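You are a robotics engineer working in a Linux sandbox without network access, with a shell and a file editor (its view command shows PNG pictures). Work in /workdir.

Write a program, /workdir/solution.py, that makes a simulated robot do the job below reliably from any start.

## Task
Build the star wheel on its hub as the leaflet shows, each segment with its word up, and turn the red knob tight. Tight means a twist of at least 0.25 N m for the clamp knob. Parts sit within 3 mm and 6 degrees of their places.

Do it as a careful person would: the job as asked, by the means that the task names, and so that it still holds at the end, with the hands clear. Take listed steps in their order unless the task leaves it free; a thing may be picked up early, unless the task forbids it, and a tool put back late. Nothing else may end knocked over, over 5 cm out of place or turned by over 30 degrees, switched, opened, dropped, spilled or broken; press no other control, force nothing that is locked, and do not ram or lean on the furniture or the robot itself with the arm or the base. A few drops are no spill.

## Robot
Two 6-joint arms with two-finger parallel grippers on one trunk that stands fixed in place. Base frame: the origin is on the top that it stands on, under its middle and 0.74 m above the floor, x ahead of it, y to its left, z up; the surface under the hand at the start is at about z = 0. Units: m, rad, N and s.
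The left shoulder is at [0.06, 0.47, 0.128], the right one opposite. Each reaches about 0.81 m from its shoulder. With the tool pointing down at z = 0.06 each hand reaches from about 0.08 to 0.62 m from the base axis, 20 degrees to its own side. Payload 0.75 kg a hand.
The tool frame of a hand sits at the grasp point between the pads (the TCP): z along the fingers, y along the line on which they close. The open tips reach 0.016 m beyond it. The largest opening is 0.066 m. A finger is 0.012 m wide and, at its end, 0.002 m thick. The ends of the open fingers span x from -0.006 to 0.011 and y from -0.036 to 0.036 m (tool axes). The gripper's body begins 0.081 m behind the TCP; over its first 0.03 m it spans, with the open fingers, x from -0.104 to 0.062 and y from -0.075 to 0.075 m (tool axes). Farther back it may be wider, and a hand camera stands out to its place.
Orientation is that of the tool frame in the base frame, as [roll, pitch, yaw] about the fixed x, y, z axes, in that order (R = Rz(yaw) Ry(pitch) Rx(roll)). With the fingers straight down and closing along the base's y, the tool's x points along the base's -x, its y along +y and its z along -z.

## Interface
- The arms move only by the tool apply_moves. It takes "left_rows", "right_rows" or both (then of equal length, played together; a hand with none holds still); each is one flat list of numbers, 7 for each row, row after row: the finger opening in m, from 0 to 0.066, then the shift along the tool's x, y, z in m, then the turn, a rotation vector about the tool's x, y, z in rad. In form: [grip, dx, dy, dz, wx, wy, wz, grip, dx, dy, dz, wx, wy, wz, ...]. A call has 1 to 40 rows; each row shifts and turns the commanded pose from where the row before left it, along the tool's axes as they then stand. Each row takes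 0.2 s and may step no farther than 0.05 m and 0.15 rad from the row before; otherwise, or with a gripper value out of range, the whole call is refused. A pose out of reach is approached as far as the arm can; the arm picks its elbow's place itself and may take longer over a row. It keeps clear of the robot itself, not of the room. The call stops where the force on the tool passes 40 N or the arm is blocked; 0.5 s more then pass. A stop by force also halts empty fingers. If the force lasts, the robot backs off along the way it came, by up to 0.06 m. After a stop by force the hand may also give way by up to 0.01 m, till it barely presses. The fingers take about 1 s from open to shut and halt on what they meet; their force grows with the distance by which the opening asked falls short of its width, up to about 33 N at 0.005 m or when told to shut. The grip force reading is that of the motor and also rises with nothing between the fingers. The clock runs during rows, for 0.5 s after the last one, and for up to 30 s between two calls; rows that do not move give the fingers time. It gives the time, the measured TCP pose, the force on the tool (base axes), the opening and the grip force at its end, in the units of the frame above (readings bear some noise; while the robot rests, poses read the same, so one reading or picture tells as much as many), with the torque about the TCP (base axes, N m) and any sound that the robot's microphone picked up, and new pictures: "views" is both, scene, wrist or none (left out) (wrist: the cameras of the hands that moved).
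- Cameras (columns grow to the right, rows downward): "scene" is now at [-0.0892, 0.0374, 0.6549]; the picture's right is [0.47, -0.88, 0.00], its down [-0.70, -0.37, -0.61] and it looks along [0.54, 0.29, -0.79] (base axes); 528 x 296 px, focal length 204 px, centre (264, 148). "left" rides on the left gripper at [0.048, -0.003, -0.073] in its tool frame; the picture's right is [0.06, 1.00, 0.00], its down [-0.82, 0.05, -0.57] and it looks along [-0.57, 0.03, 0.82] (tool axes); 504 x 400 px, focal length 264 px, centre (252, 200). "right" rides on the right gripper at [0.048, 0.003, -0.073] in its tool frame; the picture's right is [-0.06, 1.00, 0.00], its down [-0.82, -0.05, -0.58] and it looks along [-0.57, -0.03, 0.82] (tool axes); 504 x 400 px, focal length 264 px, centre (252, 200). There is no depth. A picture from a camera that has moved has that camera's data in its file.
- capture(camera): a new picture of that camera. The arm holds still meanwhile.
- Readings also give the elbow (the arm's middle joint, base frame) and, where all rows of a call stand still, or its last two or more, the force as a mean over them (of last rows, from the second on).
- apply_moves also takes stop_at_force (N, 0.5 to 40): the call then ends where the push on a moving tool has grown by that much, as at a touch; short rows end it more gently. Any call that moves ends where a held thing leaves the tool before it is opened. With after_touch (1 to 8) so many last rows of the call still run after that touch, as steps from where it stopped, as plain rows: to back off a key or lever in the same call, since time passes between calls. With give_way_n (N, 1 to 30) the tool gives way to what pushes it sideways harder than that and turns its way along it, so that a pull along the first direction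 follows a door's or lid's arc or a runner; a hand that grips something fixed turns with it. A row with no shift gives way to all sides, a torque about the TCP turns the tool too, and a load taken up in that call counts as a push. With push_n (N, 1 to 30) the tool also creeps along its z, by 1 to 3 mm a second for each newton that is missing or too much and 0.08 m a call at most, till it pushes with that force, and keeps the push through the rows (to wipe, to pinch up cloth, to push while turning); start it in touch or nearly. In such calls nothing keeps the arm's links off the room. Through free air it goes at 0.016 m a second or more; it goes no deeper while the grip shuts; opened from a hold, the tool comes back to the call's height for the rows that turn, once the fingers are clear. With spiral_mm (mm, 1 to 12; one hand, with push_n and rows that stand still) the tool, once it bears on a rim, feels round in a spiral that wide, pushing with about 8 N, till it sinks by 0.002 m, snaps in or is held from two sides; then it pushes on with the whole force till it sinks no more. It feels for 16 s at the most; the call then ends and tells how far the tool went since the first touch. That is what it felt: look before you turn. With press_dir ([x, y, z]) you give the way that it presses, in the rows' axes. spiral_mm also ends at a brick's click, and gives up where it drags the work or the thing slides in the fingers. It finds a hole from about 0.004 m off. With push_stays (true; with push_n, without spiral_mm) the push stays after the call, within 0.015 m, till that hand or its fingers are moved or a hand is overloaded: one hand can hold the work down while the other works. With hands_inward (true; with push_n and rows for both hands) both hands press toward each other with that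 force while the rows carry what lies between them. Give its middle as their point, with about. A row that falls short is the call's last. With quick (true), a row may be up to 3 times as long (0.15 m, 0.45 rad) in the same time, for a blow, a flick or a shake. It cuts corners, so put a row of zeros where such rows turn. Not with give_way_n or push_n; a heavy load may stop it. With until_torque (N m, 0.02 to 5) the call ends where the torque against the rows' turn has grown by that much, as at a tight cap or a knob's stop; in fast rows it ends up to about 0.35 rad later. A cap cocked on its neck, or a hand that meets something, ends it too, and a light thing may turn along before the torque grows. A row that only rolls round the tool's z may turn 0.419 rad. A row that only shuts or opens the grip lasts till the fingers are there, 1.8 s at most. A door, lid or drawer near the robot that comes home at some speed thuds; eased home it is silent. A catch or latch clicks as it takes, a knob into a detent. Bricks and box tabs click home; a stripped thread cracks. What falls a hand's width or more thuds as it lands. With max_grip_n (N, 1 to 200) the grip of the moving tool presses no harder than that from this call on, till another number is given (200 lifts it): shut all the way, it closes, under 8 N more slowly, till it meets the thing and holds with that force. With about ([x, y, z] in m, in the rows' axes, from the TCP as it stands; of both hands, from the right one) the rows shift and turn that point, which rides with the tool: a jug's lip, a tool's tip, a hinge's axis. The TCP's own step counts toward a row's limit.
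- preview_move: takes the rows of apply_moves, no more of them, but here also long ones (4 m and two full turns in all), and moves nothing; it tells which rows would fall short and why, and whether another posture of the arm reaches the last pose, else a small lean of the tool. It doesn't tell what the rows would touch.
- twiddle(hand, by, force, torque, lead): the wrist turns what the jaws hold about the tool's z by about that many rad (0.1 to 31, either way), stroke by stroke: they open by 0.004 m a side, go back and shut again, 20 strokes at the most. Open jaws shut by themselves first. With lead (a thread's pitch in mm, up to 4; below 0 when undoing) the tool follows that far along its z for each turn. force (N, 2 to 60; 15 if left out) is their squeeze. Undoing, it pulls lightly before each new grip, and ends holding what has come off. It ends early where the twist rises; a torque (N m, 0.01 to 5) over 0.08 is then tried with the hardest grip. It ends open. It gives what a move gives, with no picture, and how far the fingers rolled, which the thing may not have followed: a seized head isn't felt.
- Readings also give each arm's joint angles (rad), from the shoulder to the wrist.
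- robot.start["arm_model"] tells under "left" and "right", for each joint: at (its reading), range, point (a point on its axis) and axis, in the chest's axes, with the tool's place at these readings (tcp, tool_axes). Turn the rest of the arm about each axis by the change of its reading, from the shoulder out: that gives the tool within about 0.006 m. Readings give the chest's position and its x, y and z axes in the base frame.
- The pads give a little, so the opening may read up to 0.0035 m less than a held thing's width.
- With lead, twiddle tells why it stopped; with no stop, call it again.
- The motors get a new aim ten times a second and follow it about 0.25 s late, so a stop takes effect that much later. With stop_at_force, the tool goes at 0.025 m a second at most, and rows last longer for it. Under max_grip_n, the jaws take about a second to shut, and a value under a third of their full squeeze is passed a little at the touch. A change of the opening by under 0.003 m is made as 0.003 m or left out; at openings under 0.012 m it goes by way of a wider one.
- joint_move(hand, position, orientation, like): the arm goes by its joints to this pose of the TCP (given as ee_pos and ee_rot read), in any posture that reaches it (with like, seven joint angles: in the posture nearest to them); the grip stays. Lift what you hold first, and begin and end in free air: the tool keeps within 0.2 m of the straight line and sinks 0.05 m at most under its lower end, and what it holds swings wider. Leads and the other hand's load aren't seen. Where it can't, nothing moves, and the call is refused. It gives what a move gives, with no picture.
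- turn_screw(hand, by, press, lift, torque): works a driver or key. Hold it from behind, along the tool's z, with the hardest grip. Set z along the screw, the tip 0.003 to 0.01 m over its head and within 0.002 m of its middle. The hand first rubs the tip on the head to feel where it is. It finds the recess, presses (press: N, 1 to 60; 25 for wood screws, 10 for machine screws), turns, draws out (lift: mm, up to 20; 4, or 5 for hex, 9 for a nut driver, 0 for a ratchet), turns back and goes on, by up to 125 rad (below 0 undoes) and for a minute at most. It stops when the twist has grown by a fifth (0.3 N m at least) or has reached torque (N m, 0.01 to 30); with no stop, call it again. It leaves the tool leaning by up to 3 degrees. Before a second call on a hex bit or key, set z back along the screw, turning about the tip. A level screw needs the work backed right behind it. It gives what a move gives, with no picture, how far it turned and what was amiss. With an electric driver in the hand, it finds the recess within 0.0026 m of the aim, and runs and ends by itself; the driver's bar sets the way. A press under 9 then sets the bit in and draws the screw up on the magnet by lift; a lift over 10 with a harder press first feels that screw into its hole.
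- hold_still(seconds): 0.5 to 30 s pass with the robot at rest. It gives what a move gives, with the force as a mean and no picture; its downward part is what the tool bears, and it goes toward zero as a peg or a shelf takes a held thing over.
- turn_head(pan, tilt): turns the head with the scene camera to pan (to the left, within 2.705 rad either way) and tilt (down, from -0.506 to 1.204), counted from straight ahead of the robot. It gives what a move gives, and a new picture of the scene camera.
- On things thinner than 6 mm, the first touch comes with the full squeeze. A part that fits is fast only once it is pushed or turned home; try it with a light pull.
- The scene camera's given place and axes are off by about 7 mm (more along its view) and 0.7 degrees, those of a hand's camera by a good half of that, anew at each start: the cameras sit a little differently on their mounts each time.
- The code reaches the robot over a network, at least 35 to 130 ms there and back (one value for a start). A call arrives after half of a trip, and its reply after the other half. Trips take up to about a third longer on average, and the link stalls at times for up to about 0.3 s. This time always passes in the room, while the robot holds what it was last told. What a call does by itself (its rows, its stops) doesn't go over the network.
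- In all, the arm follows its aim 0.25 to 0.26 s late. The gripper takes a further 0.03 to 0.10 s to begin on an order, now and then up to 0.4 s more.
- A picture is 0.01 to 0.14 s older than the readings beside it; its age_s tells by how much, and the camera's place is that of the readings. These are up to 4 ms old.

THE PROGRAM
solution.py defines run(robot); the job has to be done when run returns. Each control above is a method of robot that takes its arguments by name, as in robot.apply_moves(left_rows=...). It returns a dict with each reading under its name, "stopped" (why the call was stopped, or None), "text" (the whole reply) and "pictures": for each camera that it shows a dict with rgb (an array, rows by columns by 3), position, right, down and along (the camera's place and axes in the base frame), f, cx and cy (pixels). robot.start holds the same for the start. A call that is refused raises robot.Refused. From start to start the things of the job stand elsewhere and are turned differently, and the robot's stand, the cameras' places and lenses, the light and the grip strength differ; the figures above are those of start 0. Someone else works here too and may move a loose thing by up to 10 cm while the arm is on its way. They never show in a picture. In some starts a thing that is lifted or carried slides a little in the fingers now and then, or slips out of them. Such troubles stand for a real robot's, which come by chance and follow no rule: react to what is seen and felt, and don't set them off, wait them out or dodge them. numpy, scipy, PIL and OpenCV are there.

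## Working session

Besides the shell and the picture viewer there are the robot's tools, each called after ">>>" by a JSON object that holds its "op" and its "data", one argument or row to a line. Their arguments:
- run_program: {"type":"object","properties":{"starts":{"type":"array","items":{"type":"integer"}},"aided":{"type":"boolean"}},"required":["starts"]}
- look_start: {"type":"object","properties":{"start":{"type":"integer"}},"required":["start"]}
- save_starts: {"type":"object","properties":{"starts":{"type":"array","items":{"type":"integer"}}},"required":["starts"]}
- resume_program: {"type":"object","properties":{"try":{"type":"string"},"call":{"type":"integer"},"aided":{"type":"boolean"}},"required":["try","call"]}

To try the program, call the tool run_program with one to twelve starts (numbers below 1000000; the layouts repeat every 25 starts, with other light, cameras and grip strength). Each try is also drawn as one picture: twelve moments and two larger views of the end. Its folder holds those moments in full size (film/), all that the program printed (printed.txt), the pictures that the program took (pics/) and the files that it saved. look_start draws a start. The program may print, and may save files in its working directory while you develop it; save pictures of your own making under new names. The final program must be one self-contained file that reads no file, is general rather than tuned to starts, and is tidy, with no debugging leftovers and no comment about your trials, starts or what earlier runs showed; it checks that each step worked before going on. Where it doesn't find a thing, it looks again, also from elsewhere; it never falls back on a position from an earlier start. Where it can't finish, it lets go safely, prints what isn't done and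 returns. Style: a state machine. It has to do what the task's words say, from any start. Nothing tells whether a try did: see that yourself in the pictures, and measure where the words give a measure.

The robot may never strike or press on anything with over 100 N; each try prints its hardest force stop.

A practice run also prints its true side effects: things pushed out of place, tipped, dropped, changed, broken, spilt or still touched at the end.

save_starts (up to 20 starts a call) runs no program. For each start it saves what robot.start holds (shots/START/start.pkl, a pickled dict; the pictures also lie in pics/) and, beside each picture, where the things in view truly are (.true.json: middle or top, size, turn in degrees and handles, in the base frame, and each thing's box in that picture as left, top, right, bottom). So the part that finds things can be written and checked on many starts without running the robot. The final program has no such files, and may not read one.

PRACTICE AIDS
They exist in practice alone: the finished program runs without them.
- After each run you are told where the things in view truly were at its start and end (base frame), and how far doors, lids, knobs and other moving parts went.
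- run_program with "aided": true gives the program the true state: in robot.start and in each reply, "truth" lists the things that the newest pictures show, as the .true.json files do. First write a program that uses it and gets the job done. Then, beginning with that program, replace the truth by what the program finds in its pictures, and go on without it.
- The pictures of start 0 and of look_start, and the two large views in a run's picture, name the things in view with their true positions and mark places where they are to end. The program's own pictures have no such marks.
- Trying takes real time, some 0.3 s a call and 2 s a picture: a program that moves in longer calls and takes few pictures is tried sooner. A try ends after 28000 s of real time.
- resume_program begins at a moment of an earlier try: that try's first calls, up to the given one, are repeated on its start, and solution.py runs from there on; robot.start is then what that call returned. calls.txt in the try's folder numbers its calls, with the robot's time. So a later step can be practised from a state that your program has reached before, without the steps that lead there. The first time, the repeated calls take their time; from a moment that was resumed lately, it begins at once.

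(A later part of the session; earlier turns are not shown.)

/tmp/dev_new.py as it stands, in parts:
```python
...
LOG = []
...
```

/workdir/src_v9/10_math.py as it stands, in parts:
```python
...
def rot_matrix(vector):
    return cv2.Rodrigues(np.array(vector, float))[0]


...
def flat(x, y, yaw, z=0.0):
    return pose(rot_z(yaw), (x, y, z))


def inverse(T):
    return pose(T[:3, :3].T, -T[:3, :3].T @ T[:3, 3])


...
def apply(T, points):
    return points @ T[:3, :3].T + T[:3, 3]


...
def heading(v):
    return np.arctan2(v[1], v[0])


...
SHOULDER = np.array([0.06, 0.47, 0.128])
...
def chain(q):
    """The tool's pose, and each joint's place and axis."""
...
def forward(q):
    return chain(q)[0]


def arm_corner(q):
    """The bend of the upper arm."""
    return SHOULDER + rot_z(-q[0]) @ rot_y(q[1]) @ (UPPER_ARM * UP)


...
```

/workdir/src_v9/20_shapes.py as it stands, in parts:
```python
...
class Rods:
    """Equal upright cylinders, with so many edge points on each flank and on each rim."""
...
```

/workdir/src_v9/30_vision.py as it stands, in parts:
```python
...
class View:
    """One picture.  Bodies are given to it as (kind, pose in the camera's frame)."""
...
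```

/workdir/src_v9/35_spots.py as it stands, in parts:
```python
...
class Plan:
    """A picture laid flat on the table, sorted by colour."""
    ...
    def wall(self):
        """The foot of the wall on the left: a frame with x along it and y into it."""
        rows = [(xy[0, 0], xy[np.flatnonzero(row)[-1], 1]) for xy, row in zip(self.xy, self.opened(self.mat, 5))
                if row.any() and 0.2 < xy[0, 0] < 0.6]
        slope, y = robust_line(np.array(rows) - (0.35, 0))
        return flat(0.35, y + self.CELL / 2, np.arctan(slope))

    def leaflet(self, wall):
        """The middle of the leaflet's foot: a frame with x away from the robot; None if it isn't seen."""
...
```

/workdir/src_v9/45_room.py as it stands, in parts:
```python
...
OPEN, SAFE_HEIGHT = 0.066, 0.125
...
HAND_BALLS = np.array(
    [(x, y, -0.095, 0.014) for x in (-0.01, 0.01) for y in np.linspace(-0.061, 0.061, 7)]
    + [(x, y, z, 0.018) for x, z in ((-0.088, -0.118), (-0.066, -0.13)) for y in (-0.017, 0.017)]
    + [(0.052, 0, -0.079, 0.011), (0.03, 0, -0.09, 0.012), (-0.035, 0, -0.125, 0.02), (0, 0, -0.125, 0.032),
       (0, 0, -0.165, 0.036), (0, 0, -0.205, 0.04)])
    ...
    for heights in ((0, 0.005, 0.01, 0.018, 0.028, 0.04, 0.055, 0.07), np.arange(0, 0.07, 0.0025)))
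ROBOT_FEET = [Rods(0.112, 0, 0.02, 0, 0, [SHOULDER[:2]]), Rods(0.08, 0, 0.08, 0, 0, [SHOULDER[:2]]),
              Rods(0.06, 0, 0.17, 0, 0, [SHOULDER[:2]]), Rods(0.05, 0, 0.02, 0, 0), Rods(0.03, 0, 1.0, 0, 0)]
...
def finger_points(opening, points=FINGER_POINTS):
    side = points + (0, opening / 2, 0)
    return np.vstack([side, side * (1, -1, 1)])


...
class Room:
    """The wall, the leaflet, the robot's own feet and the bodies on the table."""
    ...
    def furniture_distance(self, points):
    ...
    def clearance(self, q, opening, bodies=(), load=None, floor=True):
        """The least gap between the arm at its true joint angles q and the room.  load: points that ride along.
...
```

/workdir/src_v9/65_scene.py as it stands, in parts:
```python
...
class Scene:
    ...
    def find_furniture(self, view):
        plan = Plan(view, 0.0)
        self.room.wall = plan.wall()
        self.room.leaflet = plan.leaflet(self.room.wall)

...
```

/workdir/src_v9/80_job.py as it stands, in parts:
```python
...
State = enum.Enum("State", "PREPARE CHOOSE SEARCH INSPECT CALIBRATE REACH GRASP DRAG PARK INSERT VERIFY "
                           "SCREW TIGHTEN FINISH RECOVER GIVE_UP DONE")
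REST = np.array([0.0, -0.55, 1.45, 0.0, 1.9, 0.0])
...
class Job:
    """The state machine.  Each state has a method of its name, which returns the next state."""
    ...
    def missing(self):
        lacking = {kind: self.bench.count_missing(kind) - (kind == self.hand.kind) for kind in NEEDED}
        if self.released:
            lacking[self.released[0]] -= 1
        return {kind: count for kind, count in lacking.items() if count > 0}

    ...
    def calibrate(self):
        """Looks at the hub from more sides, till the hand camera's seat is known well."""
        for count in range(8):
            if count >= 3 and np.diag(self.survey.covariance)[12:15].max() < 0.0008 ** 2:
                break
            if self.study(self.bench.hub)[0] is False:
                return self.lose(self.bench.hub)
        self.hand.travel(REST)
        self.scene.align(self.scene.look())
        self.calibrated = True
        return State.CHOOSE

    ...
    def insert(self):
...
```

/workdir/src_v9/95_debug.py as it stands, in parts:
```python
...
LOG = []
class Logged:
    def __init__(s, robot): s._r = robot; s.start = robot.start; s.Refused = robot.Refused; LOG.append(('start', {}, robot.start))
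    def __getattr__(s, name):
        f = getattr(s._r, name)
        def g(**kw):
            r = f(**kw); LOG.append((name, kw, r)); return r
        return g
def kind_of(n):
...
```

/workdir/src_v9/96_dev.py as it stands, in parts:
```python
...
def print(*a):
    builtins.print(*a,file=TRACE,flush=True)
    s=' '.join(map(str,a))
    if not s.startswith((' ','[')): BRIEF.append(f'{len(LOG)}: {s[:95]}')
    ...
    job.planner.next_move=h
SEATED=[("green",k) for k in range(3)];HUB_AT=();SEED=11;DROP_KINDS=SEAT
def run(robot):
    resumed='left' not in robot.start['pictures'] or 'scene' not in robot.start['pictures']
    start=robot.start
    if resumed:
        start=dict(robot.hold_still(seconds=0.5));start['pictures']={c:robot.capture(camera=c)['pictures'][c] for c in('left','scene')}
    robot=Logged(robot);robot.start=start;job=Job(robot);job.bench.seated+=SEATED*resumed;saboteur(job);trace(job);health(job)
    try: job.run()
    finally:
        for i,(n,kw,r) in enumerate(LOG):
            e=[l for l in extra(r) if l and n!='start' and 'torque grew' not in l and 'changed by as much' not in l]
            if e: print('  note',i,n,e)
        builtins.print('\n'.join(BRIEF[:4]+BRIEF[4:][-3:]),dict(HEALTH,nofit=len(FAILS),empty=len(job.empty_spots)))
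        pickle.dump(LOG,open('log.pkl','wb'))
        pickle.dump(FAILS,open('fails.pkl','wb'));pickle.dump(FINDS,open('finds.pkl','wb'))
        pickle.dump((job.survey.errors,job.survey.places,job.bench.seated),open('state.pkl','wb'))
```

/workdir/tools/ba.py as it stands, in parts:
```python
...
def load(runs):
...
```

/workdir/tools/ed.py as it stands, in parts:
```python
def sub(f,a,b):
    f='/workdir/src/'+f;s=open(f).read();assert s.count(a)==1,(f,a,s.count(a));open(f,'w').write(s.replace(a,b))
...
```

```bash
cd /workdir && cat tools/common.py && cat src/50_arm.py && grep -n "def wall" -A45 src/35_spots.py
```

```text
import glob,pickle,json,sys,time,os
def _load(parts):
    for f in sorted(glob.glob('/workdir/src/*.py')):
        if int(os.path.basename(f)[:2])<=parts: exec(compile(open(f).read(),f,'exec'),globals())
_load(int(os.environ.get('UPTO',89)))
np.set_printoptions(precision=4,suppress=True,linewidth=200)
def kind_of(n):
    for k,v in(('green star','green'),('white star','white'),('spacer','spacer'),('wheel hub','hub'),('clamp','knob')):
        if k in n: return v
def truepose(t):
    k=kind_of(t['name']);y=np.radians(t['yaw']-(0 if k=='knob' else 90));off={'green':.0411,'white':.0411,'spacer':.0306}.get(k,0)
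    return flat(t['centre'][0]-off*np.cos(y),t['centre'][1]-off*np.sin(y),y,t['foot_top_z'][0])
def readT(r): return pose(Rotation.from_euler('xyz',r['left_ee_rot']).as_matrix(),r['left_ee_pos'])
def loadlog(run): return pickle.load(open(sorted(glob.glob(f'/workdir/runs/{run}*'))[0]+'/log.pkl','rb'))
def big(v,z=2): return cv2.resize(v.rgb.astype(np.uint8),None,fx=z,fy=z,interpolation=cv2.INTER_CUBIC)
def dots(o,uv,z=2,col=(255,0,255)):
    for p in uv: cv2.circle(o,tuple(np.round(((p+.5)*z-.5)*8).astype(int)),8,col,-1,cv2.LINE_AA,3)
def tile(ims,n,f='/workdir/view/a.png'):
    h=max(i.shape[0] for i in ims);w=max(i.shape[1] for i in ims)
    ims=[np.pad(i,((0,h-i.shape[0]),(0,w-i.shape[1]),(0,0))) for i in ims]
    while len(ims)%n: ims.append(ims[0]*0)
    cv2.imwrite(f,np.vstack([np.hstack(ims[r*n:r*n+n]) for r in range(len(ims)//n)])[...,::-1])

# ---------------------------------------------------------------- moving the arm

class Trouble(Exception):
    """A step didn't go as planned."""


def read_pose(reply, side="left"):
    return pose(Rotation.from_euler("xyz", reply[side + "_ee_rot"]).as_matrix(), reply[side + "_ee_pos"])


def rows_between(poses, grip):
    return [float(x) for a, b in zip(poses, poses[1:]) for x in (grip, *to_step(inverse(a) @ b))]


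class Arm:
    """The left arm.  Its joints trail their command by a dead band, so the command leads them by as much."""
    DEAD_BAND = np.array([0.0055, 0.0115, 0.007, 0.0025, 0.0025, 0.006])
    STIFFNESS = np.array([92.0, 200.0, 225.0, 50.0, 83.0, 22.0])
    ROW_SHIFT, ROW_TURN, ROW_JOINT_TURN = 0.044, 0.135, 0.14
    TOUCH = 8.0

    def __init__(self, robot, survey):
        self.robot, self.survey, self.grip = robot, survey, OPEN
        self.bias = np.array([0, -0.008, -0.003, 0, 0, 0])
        self.read(robot.start)
        self.command = self.q.copy()

    def read(self, reply):
        self.reply, self.width, self.force = reply, reply["left_width"], np.array(reply["left_force"])
        q, T = np.delete(reply["left_joint angles"], 2), read_pose(reply)
        F, weight = forward(q), np.repeat([6.0, 1.0], 3)
        miss = np.r_[T[:3, 3] - F[:3, 3], rot_vector(T[:3, :3] @ F[:3, :3].T)] * weight
        J = jacobian(q, F[:3, 3]) * weight[:, None]
        self.q = q + np.linalg.solve(J.T @ J + np.eye(6), J.T @ miss)

    @property
    def tool(self):
        return self.survey.tool(self.q)

    def play(self, commands, pace=1.0, **options):
        """Plays joint commands as rows.  Returns why the arm stopped short, or None."""
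        steps = [self.command]
        for q in commands:
            turn = q - steps[-1]
            sizes = np.array([jacobian(p, forward(p)[:3, 3]) @ turn for p in np.linspace(steps[-1], q, 5)])
            rows = max(length(sizes[:, :3]).max() / self.ROW_SHIFT, length(sizes[:, 3:]).max() / self.ROW_TURN,
                       np.abs(turn).max() / self.ROW_JOINT_TURN)
            steps += list(np.linspace(steps[-1], q, int(rows / pace) + 2)[1:])
        for first in range(0, len(steps) - 1, 40):
            chunk = steps[first:first + 41]
            self.read(self.robot.apply_moves(left_rows=rows_between([forward(q) for q in chunk], self.grip), **options))
            self.command = chunk[-1]
            stop = self.reply["stopped"] or ("out of reach" if "out of reach" in self.reply["text"] else None)
            if stop:
                self.command = self.q.copy()
                return stop
        return None

    def follow(self, path, pace=1.0, bearing=0.0, **options):
        """Takes the joints along a path, the fingertips bearing down with so many newtons."""
        commands, last, lead = [], self.q, np.clip(self.command - self.q - self.bias, -self.DEAD_BAND, self.DEAD_BAND)
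        for q in path:
            lead = np.clip(lead + 5 * (q - last), -self.DEAD_BAND, self.DEAD_BAND)
            commands.append(q + self.bias + lead + bearing * self.per_newton(q, PINCH))
            last = q
        stop = self.play(commands, pace, **options)
        if not stop and not bearing:
            self.bias = np.clip(self.bias + 0.6 * (last - self.q), -0.035, 0.035)
        return stop

    def nudge(self, change, **options):
        """Moves the joints a little, first taking up the dead band of those that turn round."""
        way = np.sign(change) * np.clip(np.abs(change) / 0.001, 0, 1)
        slack = np.maximum(0.7 * self.DEAD_BAND - np.sign(change) * (self.command - self.q - self.bias), 0)
        return self.play([self.command + change + way * slack], **options)

    def miss(self, target, point):
        """The shift of a point of the tool, and the turn, that are lacking to a true pose."""
        T = self.tool
        return np.r_[apply(target, point) - apply(T, point), rot_vector(target[:3, :3] @ T[:3, :3].T)]

    def correction(self, miss, point):
        """Joint changes that make up for a miss, sparing the joints with much friction."""
        weight = 1 / np.array([0.0002, 0.0002, 0.0006, 0.006, 0.006, 0.003])
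        J = jacobian(self.q, apply(forward(self.q), point)) * weight[:, None]
        against = np.linalg.solve(J, miss * weight) * (self.command - self.q - self.bias) < 0
        cost = np.where(against, self.DEAD_BAND / 0.004, 0.3) / 0.004
        return np.linalg.solve(J.T @ J + np.diag(cost ** 2), J.T @ (miss * weight))

    def settle(self, target, point=PINCH, within=0.0006, tries=8):
        """Works a point of the tool to its place, but no deeper once the hand rests on something."""
        for _ in range(tries):
            miss = self.miss(target, point)
            if self.force[2] > self.TOUCH:
                miss[2] = max(miss[2], 0.0)
            if length(miss / (1, 1, 2, 25, 25, 15)) < within:
                return True
            if self.nudge(self.correction(miss, point)):
                raise Trouble("the hand met something")
        return False

    def per_newton(self, q, point):
        """How far the command has to lead the joints for each newton with which a point presses down."""
        return -jacobian(q, apply(forward(q), point))[2] / self.STIFFNESS

    def press(self, force, point):
        """Bears straight down on what the fingers touch."""
        per_newton = self.per_newton(self.q, point)
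        command, lacking = self.q + self.bias, 0.8 * force
        for _ in range(4):
            command = command + per_newton * lacking
            if self.play([(self.command + command) / 2, command]):
                raise Trouble("pressing down was stopped")
            lacking = np.clip(force - self.force[2], -8, 8)
            if abs(lacking) < 3.5:
                break

    def relax(self):
        self.play([self.q + self.bias])

    def roll(self, angle, **options):
        """Turns the hand about its own axis, clockwise as seen from behind."""
        return self.play([self.command - np.eye(6)[5] * angle], **options)

    def twist(self):
        """The torque that resists a clockwise roll, as a mean of a few readings."""
        torques = []
        for _ in range(3):
            torques.append(-read_pose(self.reply)[:3, 2] @ self.reply["left_ft_torque"])
            self.play([self.command])
        return np.mean(torques)

    def set_grip(self, opening, **options):
        self.grip = opening
        self.play([self.command], **options)

    def look(self):
        view = View(self.robot.capture(camera="left")["pictures"]["left"])
        view.joints, view.camera = self.q, self.tool @ self.survey.mount()
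        self.mask_fingers(view)
        return view

    def mask_fingers(self, view):
        corners = np.array([(0.0086, 0, 0.016), (-0.0005, 0, 0.016), (-0.0243, 0.0062, -0.0535),
                            (0.0212, 0.0195, -0.0372)]) + (0, self.width / 2, 0)
        for side in (1, -1):
            front, back, heel, ridge = view.project(apply(inverse(self.survey.mount()), corners * (1, side, 1)))
            beyond = [heel + (side * 600, 80), ridge + (side * 600, -10)]
            outline = [np.round([front, back, heel + 0.2 * (heel - back), *beyond, ridge]).astype(np.int32)]
            cv2.fillPoly(view.free, outline, 0)
            cv2.polylines(view.free, outline, True, 0, 7)

55:    def wall(self):
56-        """The foot of the wall on the left: a frame with x along it and y into it."""
57-        rows = [(xy[0, 0], xy[np.flatnonzero(row)[-1], 1]) for xy, row in zip(self.xy, self.opened(self.mat, 5))
58-                if row.any() and 0.2 < xy[0, 0] < 0.6]
59-        slope, y = robust_line(np.array(rows) - (0.35, 0))
60-        return flat(0.35, y + self.CELL / 2, np.arctan(slope))
61-
62-    def leaflet(self, wall):
63-        """The middle of the leaflet's foot: a frame with x away from the robot; None if it isn't seen."""
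64-        ahead = (self.xy[..., 0] > 0.35) & (self.xy[..., 1] < wall[1, 3] - 0.02)
65-        paper = cv2.morphologyEx((self.masks["white"] & ahead).astype(np.uint8), cv2.MORPH_CLOSE, np.ones((3, 3)))
66-        count, labels, stats, _ = cv2.connectedComponentsWithStats(self.opened(paper, 5))
67-        if count < 2 or stats[1:, cv2.CC_STAT_AREA].max() * self.CELL ** 2 < 0.02:
68-            return None
69-        paper = labels == 1 + stats[1:, cv2.CC_STAT_AREA].argmax()
70-        foot = np.array([xy[np.argmax(column)][::-1] for xy, column in zip(self.xy.swapaxes(0, 1), paper.T)
71-                         if column.any()])
72-        slope, x = robust_line(foot)
73-        ends = foot[np.abs(foot[:, 1] - x - slope * foot[:, 0]) < 0.009, 0]
74-        y = ends.min() + LEAFLET_WIDTH / 2
75-        return flat(x + slope * y, y, -np.arctan(slope))
76-
77-    @staticmethod
78-    def opened(mask, size):
79-        return cv2.morphologyEx(mask.astype(np.uint8), cv2.MORPH_OPEN, np.ones((size, size)))
80-
81-
82-def robust_line(points):
83-    """Slope and intercept of the gently sloping line that most of the points lie on."""
84-    best = (0, None)
85-    for slope in np.linspace(-0.3, 0.3, 61):
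86-        cuts = points[:, 1] - slope * points[:, 0]
87-        near = np.abs(cuts[:, None] - cuts) < 0.004
88-        if near.sum(1).max() > best[0]:
89-            best = (near.sum(1).max(), near[near.sum(1).argmax()])
90-    return np.polyfit(*points[best[1]].T, 1)
91-
```

```bash
cd /workdir && cat > exp/e8002.py <<'E'
import sys; sys.path.insert(0,'tools')
from common import *
from PIL import Image
def pic(f):
    d=json.load(open(f+'.json')); d['rgb']=np.array(Image.open(f+'.png').convert('RGB')); return d
run=sys.argv[1]
for f in sorted(glob.glob(f'runs/{run}/pics/*_scene.png'))[:5]:
    v=View(pic(f[:-4])); plan=Plan(v,0.0); room=Room(); room.wall=plan.wall(); room.leaflet=plan.leaflet(room.wall)
    print(f,room.wall[:2,3],heading(room.wall[:2,0]),None if room.leaflet is None else room.leaflet[:2,3], 'REST gap',room.clearance(REST,OPEN))
    T,places,axes=chain(REST);corner=arm_corner(REST);print(corner,places[2],room.furniture_distance(np.array([p+s*0.04*axes[1] for p in (corner,places[2]) for s in(1,-1)]))-0.022)
E
python exp/e8002.py 043_start8002; python exp/e8002.py 040_start7002
```

```text
runs/043_start8002/pics/000_scene.png [0.35   0.5749] 0.02196847893377234 [0.4746 0.287 ] REST gap 0.006910823059120304
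[-0.0968  0.47    0.3838] [-0.046   0.47    0.4149] [0.0131 0.093  0.0142 0.0942]
runs/043_start8002/pics/001_scene.png [0.35   0.5714] 0.019148181021303383 [0.4769 0.287 ] REST gap 0.0037961573312013403
[-0.0968  0.47    0.3838] [-0.046   0.47    0.4149] [0.0108 0.0908 0.0118 0.0918]
runs/043_start8002/pics/002_scene.png [0.35   0.5717] 0.019211106446382447 [0.4769 0.287 ] REST gap 0.004097258625122587
[-0.0968  0.47    0.3838] [-0.046   0.47    0.4149] [0.0111 0.0911 0.0121 0.0921]
runs/043_start8002/pics/004_scene.png [0.35   0.5716] 0.01863501584130502 [0.4768 0.287 ] REST gap 0.004038417916269717
[-0.0968  0.47    0.3838] [-0.046   0.47    0.4149] [0.0112 0.0912 0.0122 0.0922]
runs/043_start8002/pics/006_scene.png [0.35   0.5716] 0.02302032295472787 [0.4768 0.287 ] REST gap 0.0034448665792165285
[-0.0968  0.47    0.3838] [-0.046   0.47    0.4149] [0.0093 0.0892 0.0104 0.0904]
runs/040_start7002/pics/000_scene.png [0.35   0.5902] 0.0070160078628473494 [0.4823 0.302 ] REST gap 0.024255433563391354
[-0.0968  0.47    0.3838] [-0.046   0.47    0.4149] [0.0351 0.1151 0.0354 0.1154]
runs/040_start7002/pics/001_scene.png [0.35   0.5904] 0.002411608210408369 [0.4852 0.299 ] REST gap 0.025120093423034034
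[-0.0968  0.47    0.3838] [-0.046   0.47    0.4149] [0.0374 0.1174 0.0375 0.1175]
runs/040_start7002/pics/002_scene.png [0.35   0.5909] 0.0035368354072540732 [0.4853 0.299 ] REST gap 0.025379127429622256
[-0.0968  0.47    0.3838] [-0.046   0.47    0.4149] [0.0373 0.1173 0.0375 0.1175]
runs/040_start7002/pics/004_scene.png [0.35  0.591] 0.003667308600550995 [0.4846 0.299 ] REST gap 0.025468343192179416
[-0.0968  0.47    0.3838] [-0.046   0.47    0.4149] [0.0373 0.1173 0.0375 0.1175]
runs/040_start7002/pics/006_scene.png [0.35   0.5908] 0.005220686033578498 [0.4846 0.299 ] REST gap 0.02514052016647031
[-0.0968  0.47    0.3838] [-0.046   0.47    0.4149] [0.0365 0.1165 0.0368 0.1168]
```

```bash
cd /workdir && cat > exp/e8002b.py <<'E'
import sys; sys.path.insert(0,'tools')
from common import *
from PIL import Image
def pic(f):
    d=json.load(open(f+'.json')); d['rgb']=np.array(Image.open(f+'.png').convert('RGB')); return d
res=collections.defaultdict(list)
for d in sorted(glob.glob('runs/0[34]*_start*')):
    f=d+'/pics/004_scene'
    if not os.path.exists(f+'.png'): continue
    n=int(d.split('start')[1])
    try:
        v=View(pic(f)); plan=Plan(v,0.0); room=Room(); room.wall=plan.wall(); room.leaflet=plan.leaflet(room.wall)
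    except Exception as e: print(d,e); continue
    res[n%25].append((round(room.wall[1,3],3),round(float(heading(room.wall[:2,0])),2),round(room.clearance(REST,OPEN),3)))
for k in sorted(res): print(k,[tuple(map(float,r)) for r in res[k]])
E
python exp/e8002b.py; grep -n "REST" src/*.py; cat src/10_math.py | sed -n 1,200p | grep -n "def \|^[A-Z]"
```

```text
0 [(0.596, -0.01, 0.032), (0.6, 0.0, 0.035), (0.589, -0.0, 0.024), (0.589, -0.0, 0.024), (0.61, 0.02, 0.042)]
1 [(0.605, -0.01, 0.041), (0.586, 0.0, 0.021)]
2 [(0.601, 0.01, 0.035), (0.591, 0.0, 0.025), (0.572, 0.02, 0.004)]
3 [(0.597, 0.0, 0.032), (0.598, -0.02, 0.035)]
4 [(0.603, 0.01, 0.036), (0.604, 0.01, 0.037), (0.604, 0.01, 0.038), (0.604, 0.01, 0.037), (0.592, 0.01, 0.026)]
5 [(0.597, -0.0, 0.032), (0.597, -0.0, 0.032), (0.597, -0.01, 0.033), (0.597, -0.0, 0.033), (0.597, -0.0, 0.033), (0.597, -0.0, 0.033), (0.581, -0.01, 0.018), (0.6, 0.01, 0.034)]
6 [(0.585, -0.0, 0.021)]
7 [(0.574, -0.0, 0.01), (0.606, -0.01, 0.042), (0.575, -0.01, 0.011), (0.576, -0.01, 0.011)]
8 [(0.604, 0.0, 0.039), (0.593, -0.01, 0.028), (0.608, -0.01, 0.044), (0.592, 0.0, 0.027), (0.592, -0.0, 0.027), (0.619, 0.01, 0.053)]
9 [(0.603, 0.01, 0.037), (0.603, 0.0, 0.038), (0.603, 0.01, 0.037)]
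10 [(0.601, 0.0, 0.036), (0.606, 0.0, 0.041), (0.583, -0.0, 0.018), (0.604, 0.02, 0.036), (0.593, -0.0, 0.029)]
11 [(0.601, 0.0, 0.036), (0.586, -0.01, 0.022), (0.582, -0.02, 0.02)]
12 [(0.596, -0.01, 0.032), (0.593, 0.01, 0.027), (0.606, -0.01, 0.043), (0.602, 0.01, 0.036)]
13 [(0.651, -0.01, 0.086), (0.651, 0.01, 0.085), (0.645, -0.0, 0.08)]
14 [(0.588, 0.01, 0.021), (0.606, 0.01, 0.04)]
15 [(0.585, -0.0, 0.021), (0.599, -0.0, 0.035)]
16 [(0.604, 0.0, 0.038), (0.603, 0.0, 0.037), (0.594, 0.01, 0.027), (0.569, -0.01, 0.006), (0.587, -0.02, 0.024)]
17 [(0.62, 0.01, 0.054), (0.594, -0.0, 0.029), (0.589, 0.01, 0.023)]
18 [(0.623, -0.0, 0.058), (0.596, 0.01, 0.03), (0.579, -0.0, 0.015)]
19 [(0.592, 0.01, 0.026), (0.598, -0.01, 0.034), (0.602, -0.01, 0.037), (0.602, -0.01, 0.037), (0.602, -0.01, 0.037), (0.6, -0.01, 0.037), (0.608, 0.02, 0.041)]
21 [(0.595, 0.0, 0.029), (0.602, -0.0, 0.037)]
22 [(0.591, -0.01, 0.027), (0.605, 0.01, 0.038), (0.587, 0.0, 0.022)]
23 [(0.586, 0.01, 0.019), (0.616, 0.0, 0.051), (0.595, -0.0, 0.03), (0.596, -0.01, 0.032)]
src/80_job.py:7:REST = np.array([0.0, -0.55, 1.45, 0.0, 1.9, 0.0])
src/80_job.py:47:        self.hand.travel(REST)
src/80_job.py:91:        self.hand.travel(REST)
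src/80_job.py:164:        self.hand.travel(REST)
src/80_job.py:387:        self.hand.travel(REST)
src/80_job.py:415:                                                   lambda: self.hand.travel(REST)]
3:The scene camera finds the things roughly.  The hand camera measures them by their edges, and the same
15:PI = np.pi
16:UP = np.array([0.0, 0.0, 1.0])
17:DOWN = np.diag([-1.0, 1.0, -1.0])
18:IDENTITY = np.eye(4)
23:def rot_x(a):
28:def rot_y(a):
33:def rot_z(a):
38:def rot_matrix(vector):
42:def rot_vector(R):
46:def pose(R=np.eye(3), p=(0, 0, 0)):
52:def flat(x, y, yaw, z=0.0):
56:def inverse(T):
60:def moved(T, dx=0.0, dy=0.0, dz=0.0):
64:def apply(T, points):
68:def from_step(step):
72:def to_step(T):
76:def adjoint(T):
85:def spread(shift, turn):
90:def heading(v):
94:def polar(r, a):
98:def length(v):
102:def at_height(xy, z):
108:SHOULDER = np.array([0.06, 0.47, 0.128])
109:UPPER_ARM = np.array([0.05955, 0.0, 0.3])
110:FOREARM, HAND = 0.3, 0.2
111:JOINT_LOW = np.array([-2.9, -1.72, 0.48, -2.9, 0.15, -2.9])
112:JOINT_HIGH = np.array([2.9, 1.13, 3.0, 2.9, 2.11, 2.9])
115:def chain(q):
128:def forward(q):
132:def arm_corner(q):
137:def solve_joints(T):
151:def jacobian(q, point):
```

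```bash
cd /workdir && cat > exp/e8002c.py <<'E'
import sys; sys.path.insert(0,'tools')
from common import *
eye=np.array([-0.0892,0.0374,0.6549])
for wy in (0.60,0.572,0.55):
  room=Room(); room.wall=flat(0.35,wy,0.02); room.leaflet=flat(0.477,0.287,0)
  print('wall',wy)
  for w,s in [(0,0),(0,0.4),(0,-0.4),(0.05,0.5),(0.05,-0.5),(0.1,0.8),(0.1,-0.8),(0.15,1.0),(0.15,-1.0),(0.2,1.3),(0.2,-1.3)]:
    q=np.array([w,-0.55,1.45,s,1.9,0]);T=forward(q)
    P=apply(T,np.vstack([HAND_BALLS[:,:3],finger_points(OPEN)]));r=P-eye;G=eye-r*(eye[2]/r[:,2:])
    print(w,s,round(room.clearance(q,OPEN),3),T[:3,3],'shadow ymin',G[:,1].min().round(2),G[G[:,1].argmin(),0].round(2))
E
python exp/e8002c.py
```

```text
wall 0.6
0 0 0.032 [0.256  0.47   0.4129] shadow ymin 1.04 0.77
0 0.4 0.062 [0.2467 0.3963 0.4246] shadow ymin 0.93 0.81
0 -0.4 -0.004 [0.2467 0.5437 0.4246] shadow ymin 1.25 0.78
0.05 0.5 0.057 [0.2368 0.3703 0.4311] shadow ymin 0.89 0.8
0.05 -0.5 -0.012 [0.2459 0.5515 0.4311] shadow ymin 1.3 0.79
0.1 0.8 0.051 [0.2059 0.3189 0.4579] shadow ymin 0.87 0.78
0.1 -0.8 -0.048 [0.233  0.5891 0.4579] shadow ymin 1.55 0.85
0.15 1.0 0.046 [0.1765 0.2913 0.4811] shadow ymin 0.85 0.78
0.15 -1.0 -0.063 [0.2241 0.6063 0.4811] shadow ymin 1.7 0.95
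0.2 1.3 0.036 [0.1314 0.2695 0.5215] shadow ymin 0.91 0.8
0.2 -1.3 -0.078 [0.2038 0.6269 0.5215] shadow ymin 2.02 1.05
wall 0.572
0 0 0.004 [0.256  0.47   0.4129] shadow ymin 1.04 0.77
0 0.4 0.034 [0.2467 0.3963 0.4246] shadow ymin 0.93 0.81
0 -0.4 -0.032 [0.2467 0.5437 0.4246] shadow ymin 1.25 0.78
0.05 0.5 0.013 [0.2368 0.3703 0.4311] shadow ymin 0.89 0.8
0.05 -0.5 -0.04 [0.2459 0.5515 0.4311] shadow ymin 1.3 0.79
0.1 0.8 -0.017 [0.2059 0.3189 0.4579] shadow ymin 0.87 0.78
0.1 -0.8 -0.076 [0.233  0.5891 0.4579] shadow ymin 1.55 0.85
0.15 1.0 -0.047 [0.1765 0.2913 0.4811] shadow ymin 0.85 0.78
0.15 -1.0 -0.091 [0.2241 0.6063 0.4811] shadow ymin 1.7 0.95
0.2 1.3 -0.076 [0.1314 0.2695 0.5215] shadow ymin 0.91 0.8
0.2 -1.3 -0.106 [0.2038 0.6269 0.5215] shadow ymin 2.02 1.05
wall 0.55
0 0 -0.044 [0.256  0.47   0.4129] shadow ymin 1.04 0.77
0 0.4 -0.044 [0.2467 0.3963 0.4246] shadow ymin 0.93 0.81
0 -0.4 -0.054 [0.2467 0.5437 0.4246] shadow ymin 1.25 0.78
0.05 0.5 -0.075 [0.2368 0.3703 0.4311] shadow ymin 0.89 0.8
0.05 -0.5 -0.075 [0.2459 0.5515 0.4311] shadow ymin 1.3 0.79
0.1 0.8 -0.105 [0.2059 0.3189 0.4579] shadow ymin 0.87 0.78
0.1 -0.8 -0.105 [0.233  0.5891 0.4579] shadow ymin 1.55 0.85
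0.15 1.0 -0.135 [0.1765 0.2913 0.4811] shadow ymin 0.85 0.78
0.15 -1.0 -0.135 [0.2241 0.6063 0.4811] shadow ymin 1.7 0.95
0.2 1.3 -0.164 [0.1314 0.2695 0.5215] shadow ymin 0.91 0.8
0.2 -1.3 -0.164 [0.2038 0.6269 0.5215] shadow ymin 2.02 1.05
```

```bash
cd /workdir && cat tools/ed.py && cat mk.sh && python - <<'E'
import sys; sys.path.insert(0,'tools')
from ed import *
sub('src/80_job.py','REST = np.array([0.0, -0.55, 1.45, 0.0, 1.9, 0.0])','REST = np.array([0.0, -0.55, 1.45, 0.4, 1.9, 0.0])')
sub('src/65_scene.py','''        plan = Plan(view, 0.0)
        self.room.wall = plan.wall()
        self.room.leaflet''','''        """The wall can't run through the arm's foot: if it seems to, the camera's given pose is that far off."""
        plan = Plan(view, 0.0)
        wall = plan.wall()
        self.room.wall = wall @ flat(0, max(apply(inverse(wall), SHOULDER)[1] + FOOT_RADIUS, 0), 0)
        self.room.leaflet''')
sub('src/65_scene.py','plan.leaflet(self.room.wall)','plan.leaflet(wall)')
sub('src/45_room.py','''ROBOT_FEET = [Rods(0.112, 0, 0.02''','''FOOT_RADIUS = 0.112
ROBOT_FEET = [Rods(FOOT_RADIUS, 0, 0.02''')
sub('src/80_job.py','''        self.calibrated = True
''','''        self.calibrated, self.searches, self.empty_spots = True, 0, []
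''')
E
git diff --stat 2>/dev/null; diff -r src src_v9
```

```text
def sub(f,a,b):
    f='/workdir/src/'+f;s=open(f).read();assert s.count(a)==1,(f,a,s.count(a));open(f,'w').write(s.replace(a,b))
def between(f,a,b,new):
    f='/workdir/src/'+f;s=open(f).read();assert s.count(a)==1,(f,a,s.count(a));i=s.index(a);j=len(s) if b is None else s.index(b,i+1);open(f,'w').write(s[:i]+new+s[j:])
#!/bin/sh
cd /workdir
python3 - "$1" <<'PY'
import glob,re,sys
files=sorted(glob.glob('src/[1-8]*.py' if sys.argv[1]=='final' else 'src/[1-9]*.py'))
open('solution.py','w').write('\n\n\n'.join(open(f).read().strip('\n') for f in files)+'\n')
PY
python3 -m py_compile solution.py && wc -l solution.pyTraceback (most recent call last):
  File "<stdin>", line 3, in <module>
  File "/workdir/tools/ed.py", line 2, in sub
    f='/workdir/src/'+f;s=open(f).read();assert s.count(a)==1,(f,a,s.count(a));open(f,'w').write(s.replace(a,b))
                          ~~~~^^^
FileNotFoundError: [Errno 2] No such file or directory: '/workdir/src/src/80_job.py'
```

```bash
cd /workdir && python - <<'E'
import sys; sys.path.insert(0,'tools')
from ed import *
sub('80_job.py','REST = np.array([0.0, -0.55, 1.45, 0.0, 1.9, 0.0])','REST = np.array([0.0, -0.55, 1.45, 0.4, 1.9, 0.0])')
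sub('65_scene.py','''        plan = Plan(view, 0.0)
        self.room.wall = plan.wall()
        self.room.leaflet''','''        """The wall can't run through the arm's foot: if it seems to, the camera's given pose is that far off."""
        plan = Plan(view, 0.0)
        wall = plan.wall()
        self.room.wall = wall @ flat(0, max(apply(inverse(wall), SHOULDER)[1] + FOOT_RADIUS, 0), 0)
        self.room.leaflet''')
sub('65_scene.py','plan.leaflet(self.room.wall)','plan.leaflet(wall)')
sub('45_room.py','''ROBOT_FEET = [Rods(0.112, 0, 0.02''','''FOOT_RADIUS = 0.112
ROBOT_FEET = [Rods(FOOT_RADIUS, 0, 0.02''')
sub('80_job.py','''        self.calibrated = True
''','''        self.calibrated, self.searches, self.empty_spots = True, 0, []
''')
E
diff -r src src_v9; cat src/35_spots.py | sed -n 1,55p; sed -n 90,200p src/35_spots.py
```

```text
diff -r src/45_room.py src_v9/45_room.py
16,17c16
< FOOT_RADIUS = 0.112
< ROBOT_FEET = [Rods(FOOT_RADIUS, 0, 0.02, 0, 0, [SHOULDER[:2]]), Rods(0.08, 0, 0.08, 0, 0, [SHOULDER[:2]]),
---
> ROBOT_FEET = [Rods(0.112, 0, 0.02, 0, 0, [SHOULDER[:2]]), Rods(0.08, 0, 0.08, 0, 0, [SHOULDER[:2]]),
diff -r src/65_scene.py src_v9/65_scene.py
24d23
<         """The wall can't run through the arm's foot: if it seems to, the camera's given pose is that far off."""
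26,28c25,26
<         wall = plan.wall()
<         self.room.wall = wall @ flat(0, max(apply(inverse(wall), SHOULDER)[1] + FOOT_RADIUS, 0), 0)
<         self.room.leaflet = plan.leaflet(wall)
---
>         self.room.wall = plan.wall()
>         self.room.leaflet = plan.leaflet(self.room.wall)
diff -r src/80_job.py src_v9/80_job.py
7c7
< REST = np.array([0.0, -0.55, 1.45, 0.4, 1.9, 0.0])
---
> REST = np.array([0.0, -0.55, 1.45, 0.0, 1.9, 0.0])
166c166
<         self.calibrated, self.searches, self.empty_spots = True, 0, []
---
>         self.calibrated = True

# ---------------------------------------------------------------- things by their colour

def colour_masks(rgb, mat_colour):
    """Where a picture has the colour of each kind of thing, judged against the mat's."""
    red, green, blue = cv2.split(np.log((rgb + 8) / (mat_colour + 8)))
    light, greenness, redness = (red + green + blue) / 3, green - (red + blue) / 2, red - green
    pale = (greenness < -0.055) & (light > -0.6) & (redness < 0.5)
    return {"mat": (np.abs(greenness) < 0.055) & (light > -0.6), "green": greenness > 0.17, "knob": redness > 0.55,
            "spacer": (light < -0.5) & (greenness < 0.1) & (redness < 0.5),
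            "pale": pale, "white": pale & (light > 0.15), "hub": pale & (light < 0.1),
            "dark": ((greenness < -0.055) & (light < 0) | (greenness < 0.1) & (light < -1.1)) & (redness < 0.5)}


class Plan:
    """A picture laid flat on the table, sorted by colour."""
    CELL = 0.003
    BLOB = {"green": (0.027, 0.075), "white": (0.028, 0.075), "spacer": (0.018, 0.045), "knob": (0.016, 0.04),
            "hub": (0.045, 0.08)}

    def __init__(self, view, z):
        self.xy = np.stack(np.meshgrid(np.arange(-0.06, 0.8, self.CELL), np.arange(-0.25, 0.75, self.CELL),
                                       indexing="ij"), -1)
        uv = view.project(apply(inverse(view.camera), np.dstack([self.xy, np.full(self.xy.shape[:2], z)])))
        self.valid = view.lookup(view.free, uv) > 0
        rgb = cv2.remap(view.rgb, uv.astype(np.float32), None, cv2.INTER_LINEAR)
        centre = self.valid & (np.abs(self.xy - (0.3, 0.2)).max(-1) < 0.25) & (length(self.xy - SHOULDER[:2]) > 0.17)
        self.mat_colour = np.median(rgb[centre if centre.any() else ~self.valid], 0)
        self.masks = {name: mask & self.valid for name, mask in colour_masks(rgb, self.mat_colour).items()}
        self.mat = self.masks["mat"]

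    def spots(self, kind, colours, allowed):
        """The middles of patches that have a kind's size and the colours of some kinds, with a score each."""
        mask = (np.any([self.masks[colour] for colour in colours], 0) & allowed(self.xy)).astype(np.float32)
        inner, outer = np.array(self.BLOB[kind]) / self.CELL
        r = length(np.indices((2 * int(outer) + 9,) * 2).T - int(outer) - 4)
        disc, ring = r < inner, (r > outer) & (r < outer + 4)
        kernel = disc / disc.sum() - 1.5 * ring / ring.sum()
        score = cv2.GaussianBlur(cv2.filter2D(mask, -1, kernel), (0, 0), inner / 4)
        found = []
        while score.max() > 0.25:
            peak = self.xy.reshape(-1, 2)[score.argmax()]
            found.append((float(score.max()), peak))
            score[length(self.xy - peak) < 2.2 * inner * self.CELL] = 0
        return found

    def odd_patches(self, allowed):
        """The middles of all patches that aren't the mat, with a low score each."""
        odd = self.opened(self.valid & ~self.mat & allowed(self.xy), 3)
        _, _, stats, middles = cv2.connectedComponentsWithStats(odd)
        areas = stats[1:, cv2.CC_STAT_AREA] * self.CELL ** 2
        return [(0.3 + 20 * min(area, 0.002), self.xy[round(row), round(column)])
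                for (column, row), area in zip(middles[1:], areas) if area > 0.0003]

    def wall(self):
    return np.polyfit(*points[best[1]].T, 1)
```

```bash
cd /workdir && cat src/60_bench.py src/40_world.py
```

```text
# ---------------------------------------------------------------- what is on the bench

NEEDED = {"hub": 1, "green": 3, "spacer": 3, "white": 3, "knob": 1}
SPOT_HEIGHT = {"hub": 0.025, "green": 0.01, "spacer": 0.018, "white": 0.01, "knob": 0.03}


def slot_pose(slot, z):
    return flat(0, 0, slot * 2 * PI / 3, z)


class Thing:
    """A loose thing.  It is measured once the hand camera has fitted it at its present place.
    While it stands upright on the table, the survey keeps that place; otherwise askew is its pose."""

    def __init__(self, kind, index):
        self.kind, self.index, self.askew, self.tried = kind, index, None, []
        self.measured = self.fetched = self.overlooked = False

    def cost(self, grip):
        """Grips like those that have failed on it cost more."""
        return grip.cost + 0.4 * sum(np.abs(grip.tool - other.tool).max() < 0.05 for other in self.tried)


class Bench:
    """The loose things, and the parts that sit on the hub."""

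    def __init__(self, survey):
        self.survey, self.things, self.seated, self.lost = survey, [], [], []

    def of_kind(self, kind):
        return [thing for thing in self.things if thing.kind == kind]

    def upright(self, kind):
        return [thing for thing in self.of_kind(kind) if thing.askew is None]

    @property
    def hub(self):
        return next(iter(self.of_kind("hub")), None)

    def count_seated(self, kind):
        return sum(part == kind for part, _ in self.seated)

    def count_missing(self, kind):
        return NEEDED[kind] - self.count_seated(kind) - len(self.of_kind(kind))

    def next_kind(self):
        """The kind of part that the leaflet asks for now; None once the knob is on."""
        return next((kind for kind in SEAT if self.count_seated(kind) < NEEDED[kind]), None)

    def free_slots(self, kind):
        """A slot is a turn about the hub's axis, in thirds."""
        return [slot for slot in (np.arange(6) / 2 if kind == "knob" else range(3)) if (kind, slot) not in self.seated]

    def place(self, thing):
        return self.survey.places[thing.index] if thing.askew is None else thing.askew

    def set_place(self, thing, T):
        """Takes note of a pose that may or may not be upright on the table."""
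        if thing.kind == "spacer" and T[2, 2] < 0:
            T = flipped(thing.kind, T)
        upright = T[2, 2] > np.cos(0.06) and (middle(thing.kind, T) - MIDDLE[thing.kind])[2] < 0.003
        thing.askew, thing.measured = None if upright else T, True
        if upright:
            self.renew(thing, flat(*T[:2, 3], heading(T[:, 0])))

    def slot_of(self, thing):
        """The free slot of the hub whose pins or thread a thing is on, if any."""
        T = inverse(self.place(self.hub)) @ self.place(thing)
        if thing.kind != self.next_kind() or T[2, 2] < 0.96 or not 0.015 < T[2, 3] < ENTRY[thing.kind]:
            return None
        return next((slot for slot in self.free_slots(thing.kind)
                     if length((middle(thing.kind, T) - middle(thing.kind, slot_pose(slot, 0)))[:2]) < 0.004), None)

    def centre(self, thing):
        return middle(thing.kind, self.place(thing))

    def add(self, kind, T):
        self.things.append(Thing(kind, self.survey.add_place(T)))
        return self.things[-1]

    def add_spot(self, kind, xy):
        return self.add(kind, upright_at(kind, xy, 0))

    def is_double(self, thing):
        return any(other is not thing and other.measured and length(self.centre(other) - self.centre(thing)) < 0.015
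                   for other in self.things)

    def lose(self, thing):
        self.things.remove(thing)
        self.lost.append(thing)

    def recognise(self, thing):
        """A thing that turns up where one was lost has only been overlooked, and keeps what was tried on it."""
        for lost in self.lost:
            if lost.kind == thing.kind and length(self.centre(lost) - self.centre(thing)) < 0.008:
                thing.overlooked, thing.tried = True, lost.tried
        return thing.overlooked

    def renew(self, thing, T=None):
        """Starts a new place for a thing that may have moved."""
        thing.index = self.survey.add_place(self.place(thing) if T is None else T)

    def members_of(self, kind):
        """The bodies that make up a thing.  The knob turns, so it is left out of the hub's."""
        parts = [(part, slot_pose(slot, SEAT[part])) for part, slot in self.seated if kind == "hub" and part != "knob"]
        return [(kind, IDENTITY)] + parts

    def members(self, thing):
        return self.members_of(thing.kind)

    def bodies_of(self, thing):
        return placed(self.place(thing), self.members(thing))

    def bodies(self, skip=None):
        found = [body for thing in self.things if thing is not skip for body in self.bodies_of(thing)]
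        return found if skip is self.hub and skip else found + self.knob_bodies()

    def in_the_way(self, thing):
        """What the fingers have to keep clear of to take a thing."""
        return self.bodies(thing) + self.bodies_of(thing)[1:] + self.knob_bodies()

    def knob_bodies(self):
        """A knob on the hub may be anywhere on its thread, so it is taken to be at both ends."""
        ends = ((0, SEAT["knob"]), (0.25, KNOB_START)) if self.hub and self.count_seated("knob") else ()
        return [("knob", self.place(self.hub) @ slot_pose(slot, z)) for slot, z in ends]

    def visible_share(self, view, members, T, others):
        """How much of some bodies, at the world pose T, a view shows."""
        seen = inverse(view.camera) @ T
        shown = view.visible_edges(members, seen, view.from_here(others))[0]
        return len(shown) / max(len(view.visible_edges(members, seen, framed=False)[0]), 1)

    def observe(self, view, thing, extra=(), least=0.3):
        """Measures a thing in a hand picture.  True: done.  False: it isn't there.  None: the picture can't tell."""
        view.camera = self.survey.tool(view.joints) @ self.survey.mount()
        members, others = self.members(thing), self.bodies(thing) + list(extra)
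        if length(self.centre(thing) - view.camera[:3, 3]) > 0.36:
            return None
        if self.visible_share(view, members, self.place(thing), others) < (least if thing.measured else 0.7):
            return None
        others = view.from_here(others + self.knob_bodies() * (thing is self.hub))
        found = self.find_upright(view, thing, others) if thing.askew is None else self.refit_askew(view, thing, others)
        if found:
            self.read_word(view, thing, extra)
        return found

    def read_word(self, view, thing, extra=()):
        """Both faces of a segment have the same shape; a picture may show which of them bears the word."""
        T, others = inverse(view.camera) @ self.place(thing), view.from_here(self.bodies(thing) + list(extra))
        if thing.kind in SEGMENTS and shows_word(view, thing.kind, T, others) is bool(inverse(T)[2, 3] < 0):
            self.set_place(thing, flipped(thing.kind, self.place(thing)))

    def find_upright(self, view, thing, others):
        first = self.refit(view, thing, others, 30) if thing.measured else False
        if first is not False:
            return first
        old = thing.index
        self.renew(thing, self.hunt(view, thing))
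        found = self.refit(view, thing, others, 55)
        if found:
            thing.measured = True
        else:
            thing.index = old
        return found if found or not thing.measured else False

    def refit_askew(self, view, thing, others):
        doubt = loose_spread(thing.kind, 0.002, 0.03)
        fit = view.fit(self.members(thing), inverse(view.camera) @ thing.askew, doubt, others, 7)
        found = fit.verdict(30, 0.58)
        if found:
            self.set_place(thing, view.camera @ fit.T)
        return found

    def hunt(self, view, thing):
        """The best match near a thing's place, at any turn."""
        kind, members = thing.kind, self.members(thing)
        yaws = np.arange(0, 2 * PI if len(members) > 1 else PERIOD[kind], PI / 30)
        found = view.sweep(members, [upright_at(kind, self.centre(thing)[:2], yaw) for yaw in yaws], 0.036, 0.003)[1]
        yaws = heading(found[:, 0]) + np.linspace(-0.08, 0.08, 7)
        return view.sweep(members, [upright_at(kind, middle(kind, found)[:2], yaw) for yaw in yaws], 0.004, 0.001)[1]

    def height_on_hub(self, view, kind, slots):
        """How high a picture shows a part on the hub's pins or thread, and its slot; None if it shows none."""
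        hub = inverse(view.camera) @ self.place(self.hub)
        others, best = placed(hub, self.members(self.hub)), (0, None)
        for z, slot in itertools.product(np.arange(SEAT[kind], ENTRY[kind] + 0.002, 0.003), slots):
            guess = hub @ slot_pose(slot, z)
            fit = view.fit([(kind, IDENTITY)], guess, spread((0.0008, 0.0008, 0.002), 0.02), others, 4)
            found = middle(kind, inverse(hub) @ fit.T)
            aside = length((found - middle(kind, slot_pose(slot, z)))[:2])
            if fit.share > max(best[0], 0.68) and fit.hits > 25 and aside < 0.002:
                best = (fit.share + 0.05, (found[2] - MIDDLE[kind][2], slot))
        return best[1]

    def refit(self, view, thing, others, hits):
        guess, doubt = self.survey.predict(view.joints, thing.index)
        known = np.minimum(np.sqrt(np.diag(doubt)), [0.004] * 3 + [0.05] * 3) / np.sqrt(np.diag(doubt))
        loose = doubt * np.outer(known, known) + spread((0.002, 0.002, 0.0018), (0.003, 0.003, 0.04))
        fit = view.fit(self.members(thing), guess, loose, others, 7)
        if not fit.verdict(hits):
            return fit.verdict(hits)
        miss = to_step(inverse(guess) @ fit.measured)
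        if miss @ np.linalg.solve(np.eye(6) + fit.information @ doubt, fit.information) @ miss > 30:
            found = view.camera @ fit.T
            self.renew(thing, flat(*found[:2, 3], heading(found[:, 0])))
        self.survey.add_sighting(view.joints, thing.index, fit)
        self.survey.solve()
        return True

# ---------------------------------------------------------------- where things are, and how the arm errs

MOUNT = pose(rot_matrix((-0.4898, -0.4607, 1.4589)), (0.0477, -0.0028, -0.0731))
FLAT_STEPS = [0, 1, 5]
PICTURE_NOISE = np.diag(np.square([0.0003] * 3 + [0.002] * 3))


class Survey:
    """Least squares over all sightings, for the places of things on the table and for the arm's errors:
    joint offsets (6), sag of the joints under the hand's weight (6) and the camera's seat (6)."""
    EXPECTED = np.array([0] * 6 + [0, 0.007, 0.007, 0.02, 0.035, 0] + [0] * 6)
    SPREAD = np.array([0.025] * 6 + [1e-5, 0.01, 0.01, 0.03, 0.03, 1e-5] + [0.003] * 3 + [0.007] * 3)
    PLACE_SPREAD = np.array([0.03, 0.03, 0.3])

    def __init__(self):
        self.errors, self.places, self.sightings = self.EXPECTED.copy(), [], []
        self.covariance = np.diag(self.SPREAD ** 2)

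    @staticmethod
    def levers(q):
        T = forward(q)
        return -jacobian(q, T[:3, 3] - 0.1 * T[:3, 2])[2]

    def joint_errors(self, q):
        return self.errors[:6] + self.errors[6:12] * self.levers(q)

    def mount(self):
        return MOUNT @ from_step(self.errors[12:])

    def tool(self, q):
        return forward(q + self.joint_errors(q))

    def joints(self, T):
        """The readings at which the tool truly has the pose T; None if the arm can't take it."""
        q = solve_joints(T)
        if q is not None:
            q = q - self.joint_errors(q)
        return q if q is not None and np.all((q > JOINT_LOW) & (q < JOINT_HIGH)) else None

    def camera(self, q, levers):
        """The camera's pose, and its step in the base frame with each error."""
        T, places, axes = chain(q + self.errors[:6] + self.errors[6:12] * levers)
        T = T @ self.mount()
        turns = np.vstack([np.cross(places, axes).T, axes.T])
        return T, np.hstack([turns, turns * levers, adjoint(T)])

    def add_place(self, T):
        self.places.append(T)
        self.covariance = np.pad(self.covariance, (0, 3))
        self.covariance[-3:, -3:] = np.diag(self.PLACE_SPREAD ** 2)
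        return len(self.places) - 1

    def model(self, camera, index):
        """A place in the camera's frame, its derivatives, and the unknowns that these belong to."""
        T, steps = camera
        J = np.hstack([-adjoint(inverse(self.places[index])) @ steps, np.eye(6)[:, FLAT_STEPS]])
        first = len(self.errors) + 3 * index
        return inverse(T) @ self.places[index], J, np.r_[:len(self.errors), first:first + 3]

    def predict(self, q, index):
        T, J, unknowns = self.model(self.camera(q, self.levers(q)), index)
        return T, J @ self.covariance[np.ix_(unknowns, unknowns)] @ J.T + PICTURE_NOISE

    def add_sighting(self, q, index, fit):
        information = np.linalg.solve(np.eye(6) + fit.information @ PICTURE_NOISE, fit.information)
        self.sightings.append((tuple(q), self.levers(q), index, inverse(fit.measured), information))

    def solve(self, rounds=2):
        n = len(self.errors)
        for done in range(rounds):
            H = np.diag(np.r_[self.SPREAD, np.tile(self.PLACE_SPREAD, len(self.places))] ** -2.0)
            pull = np.zeros(len(H))
            pull[:n] = (self.EXPECTED - self.errors) / self.SPREAD ** 2
            cameras = {}
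            for age, (q, levers, index, measured, information) in enumerate(reversed(self.sightings)):
                if q not in cameras:
                    cameras[q] = self.camera(np.array(q), levers)
                T, J, unknowns = self.model(cameras[q], index)
                miss = to_step(measured @ T)
                settled = age > 0 or done > 0
                weighted = J.T @ information / (1 + settled * (miss @ information @ miss) / 20)
                H[np.ix_(unknowns, unknowns)] += weighted @ J
                pull[unknowns] -= weighted @ miss
            self.covariance = np.linalg.inv(H)
            step = self.covariance @ pull
            self.errors += step[:n]
            self.places = [T @ flat(*d) for T, d in zip(self.places, step[n:].reshape(-1, 3))]
```

```bash
cd /workdir && python - <<'E'
import sys; sys.path.insert(0,'tools')
from ed import *
import glob
f=[x for x in glob.glob('src/9*.py')]; print(f)
f=f[0].split('/')[1]
sub(f,'''            r = f(**kw); LOG.append((name, kw, r)); return r
''','''            r = f(**kw); LOG.append((name, kw, r)); skew(r); return r
''')
sub(f,'''class Logged:''','''SKEW=None
def skew(r):
    p=r.get('pictures',{}).get('scene')
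    if SKEW is not None and p:
        R,t=SKEW
        p['position']=np.array(p['position'])+t
        for k in('right','down','along'): p[k]=R@np.array(p[k])
class Logged:''')
sub(f,'''    robot=Logged(robot);robot.start=start;job=Job(robot);''','''    global SKEW
    if SKEW_SIZE:
        rng=np.random.default_rng(int(abs(start['pictures']['scene']['position'][0])*1e6)%100000+SEED)
        SKEW=(rot_matrix(rng.normal(size=3)*0.012*SKEW_SIZE/1.2),rng.normal(size=3)*0.006*SKEW_SIZE)
    robot=Logged(robot);robot.start=start;job=Job(robot)
    if SKEW_SIZE:
        calibrate,find=job.calibrate,job.scene.find_furniture
        def c():
            before=job.room.wall[1,3];r=calibrate()
            if job.calibrated:
                print('WALL',round(before,3),round(job.room.wall[1,3],3),job.room.doubt,'missing',job.missing(),'t',job.arm.reply['clock'])
                if job.room.doubt<0.01 and not job.missing(): return State.DONE
            return r
        job.calibrate=c
    ''')
sub(f,'HUB_AT=();','HUB_AT=();SKEW_SIZE=1.7;')
E
./mk.sh
```

```text
['src/95_debug.py', 'src/96_dev.py']
2568 solution.pyTraceback (most recent call last):
  File "<stdin>", line 17, in <module>
  File "/workdir/tools/ed.py", line 2, in sub
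    f='/workdir/src/'+f;s=open(f).read();assert s.count(a)==1,(f,a,s.count(a));open(f,'w').write(s.replace(a,b))
                                                ^^^^^^^^^^^^^
AssertionError: ('/workdir/src/95_debug.py', '    robot=Logged(robot);robot.start=start;job=Job(robot);', 0)
```

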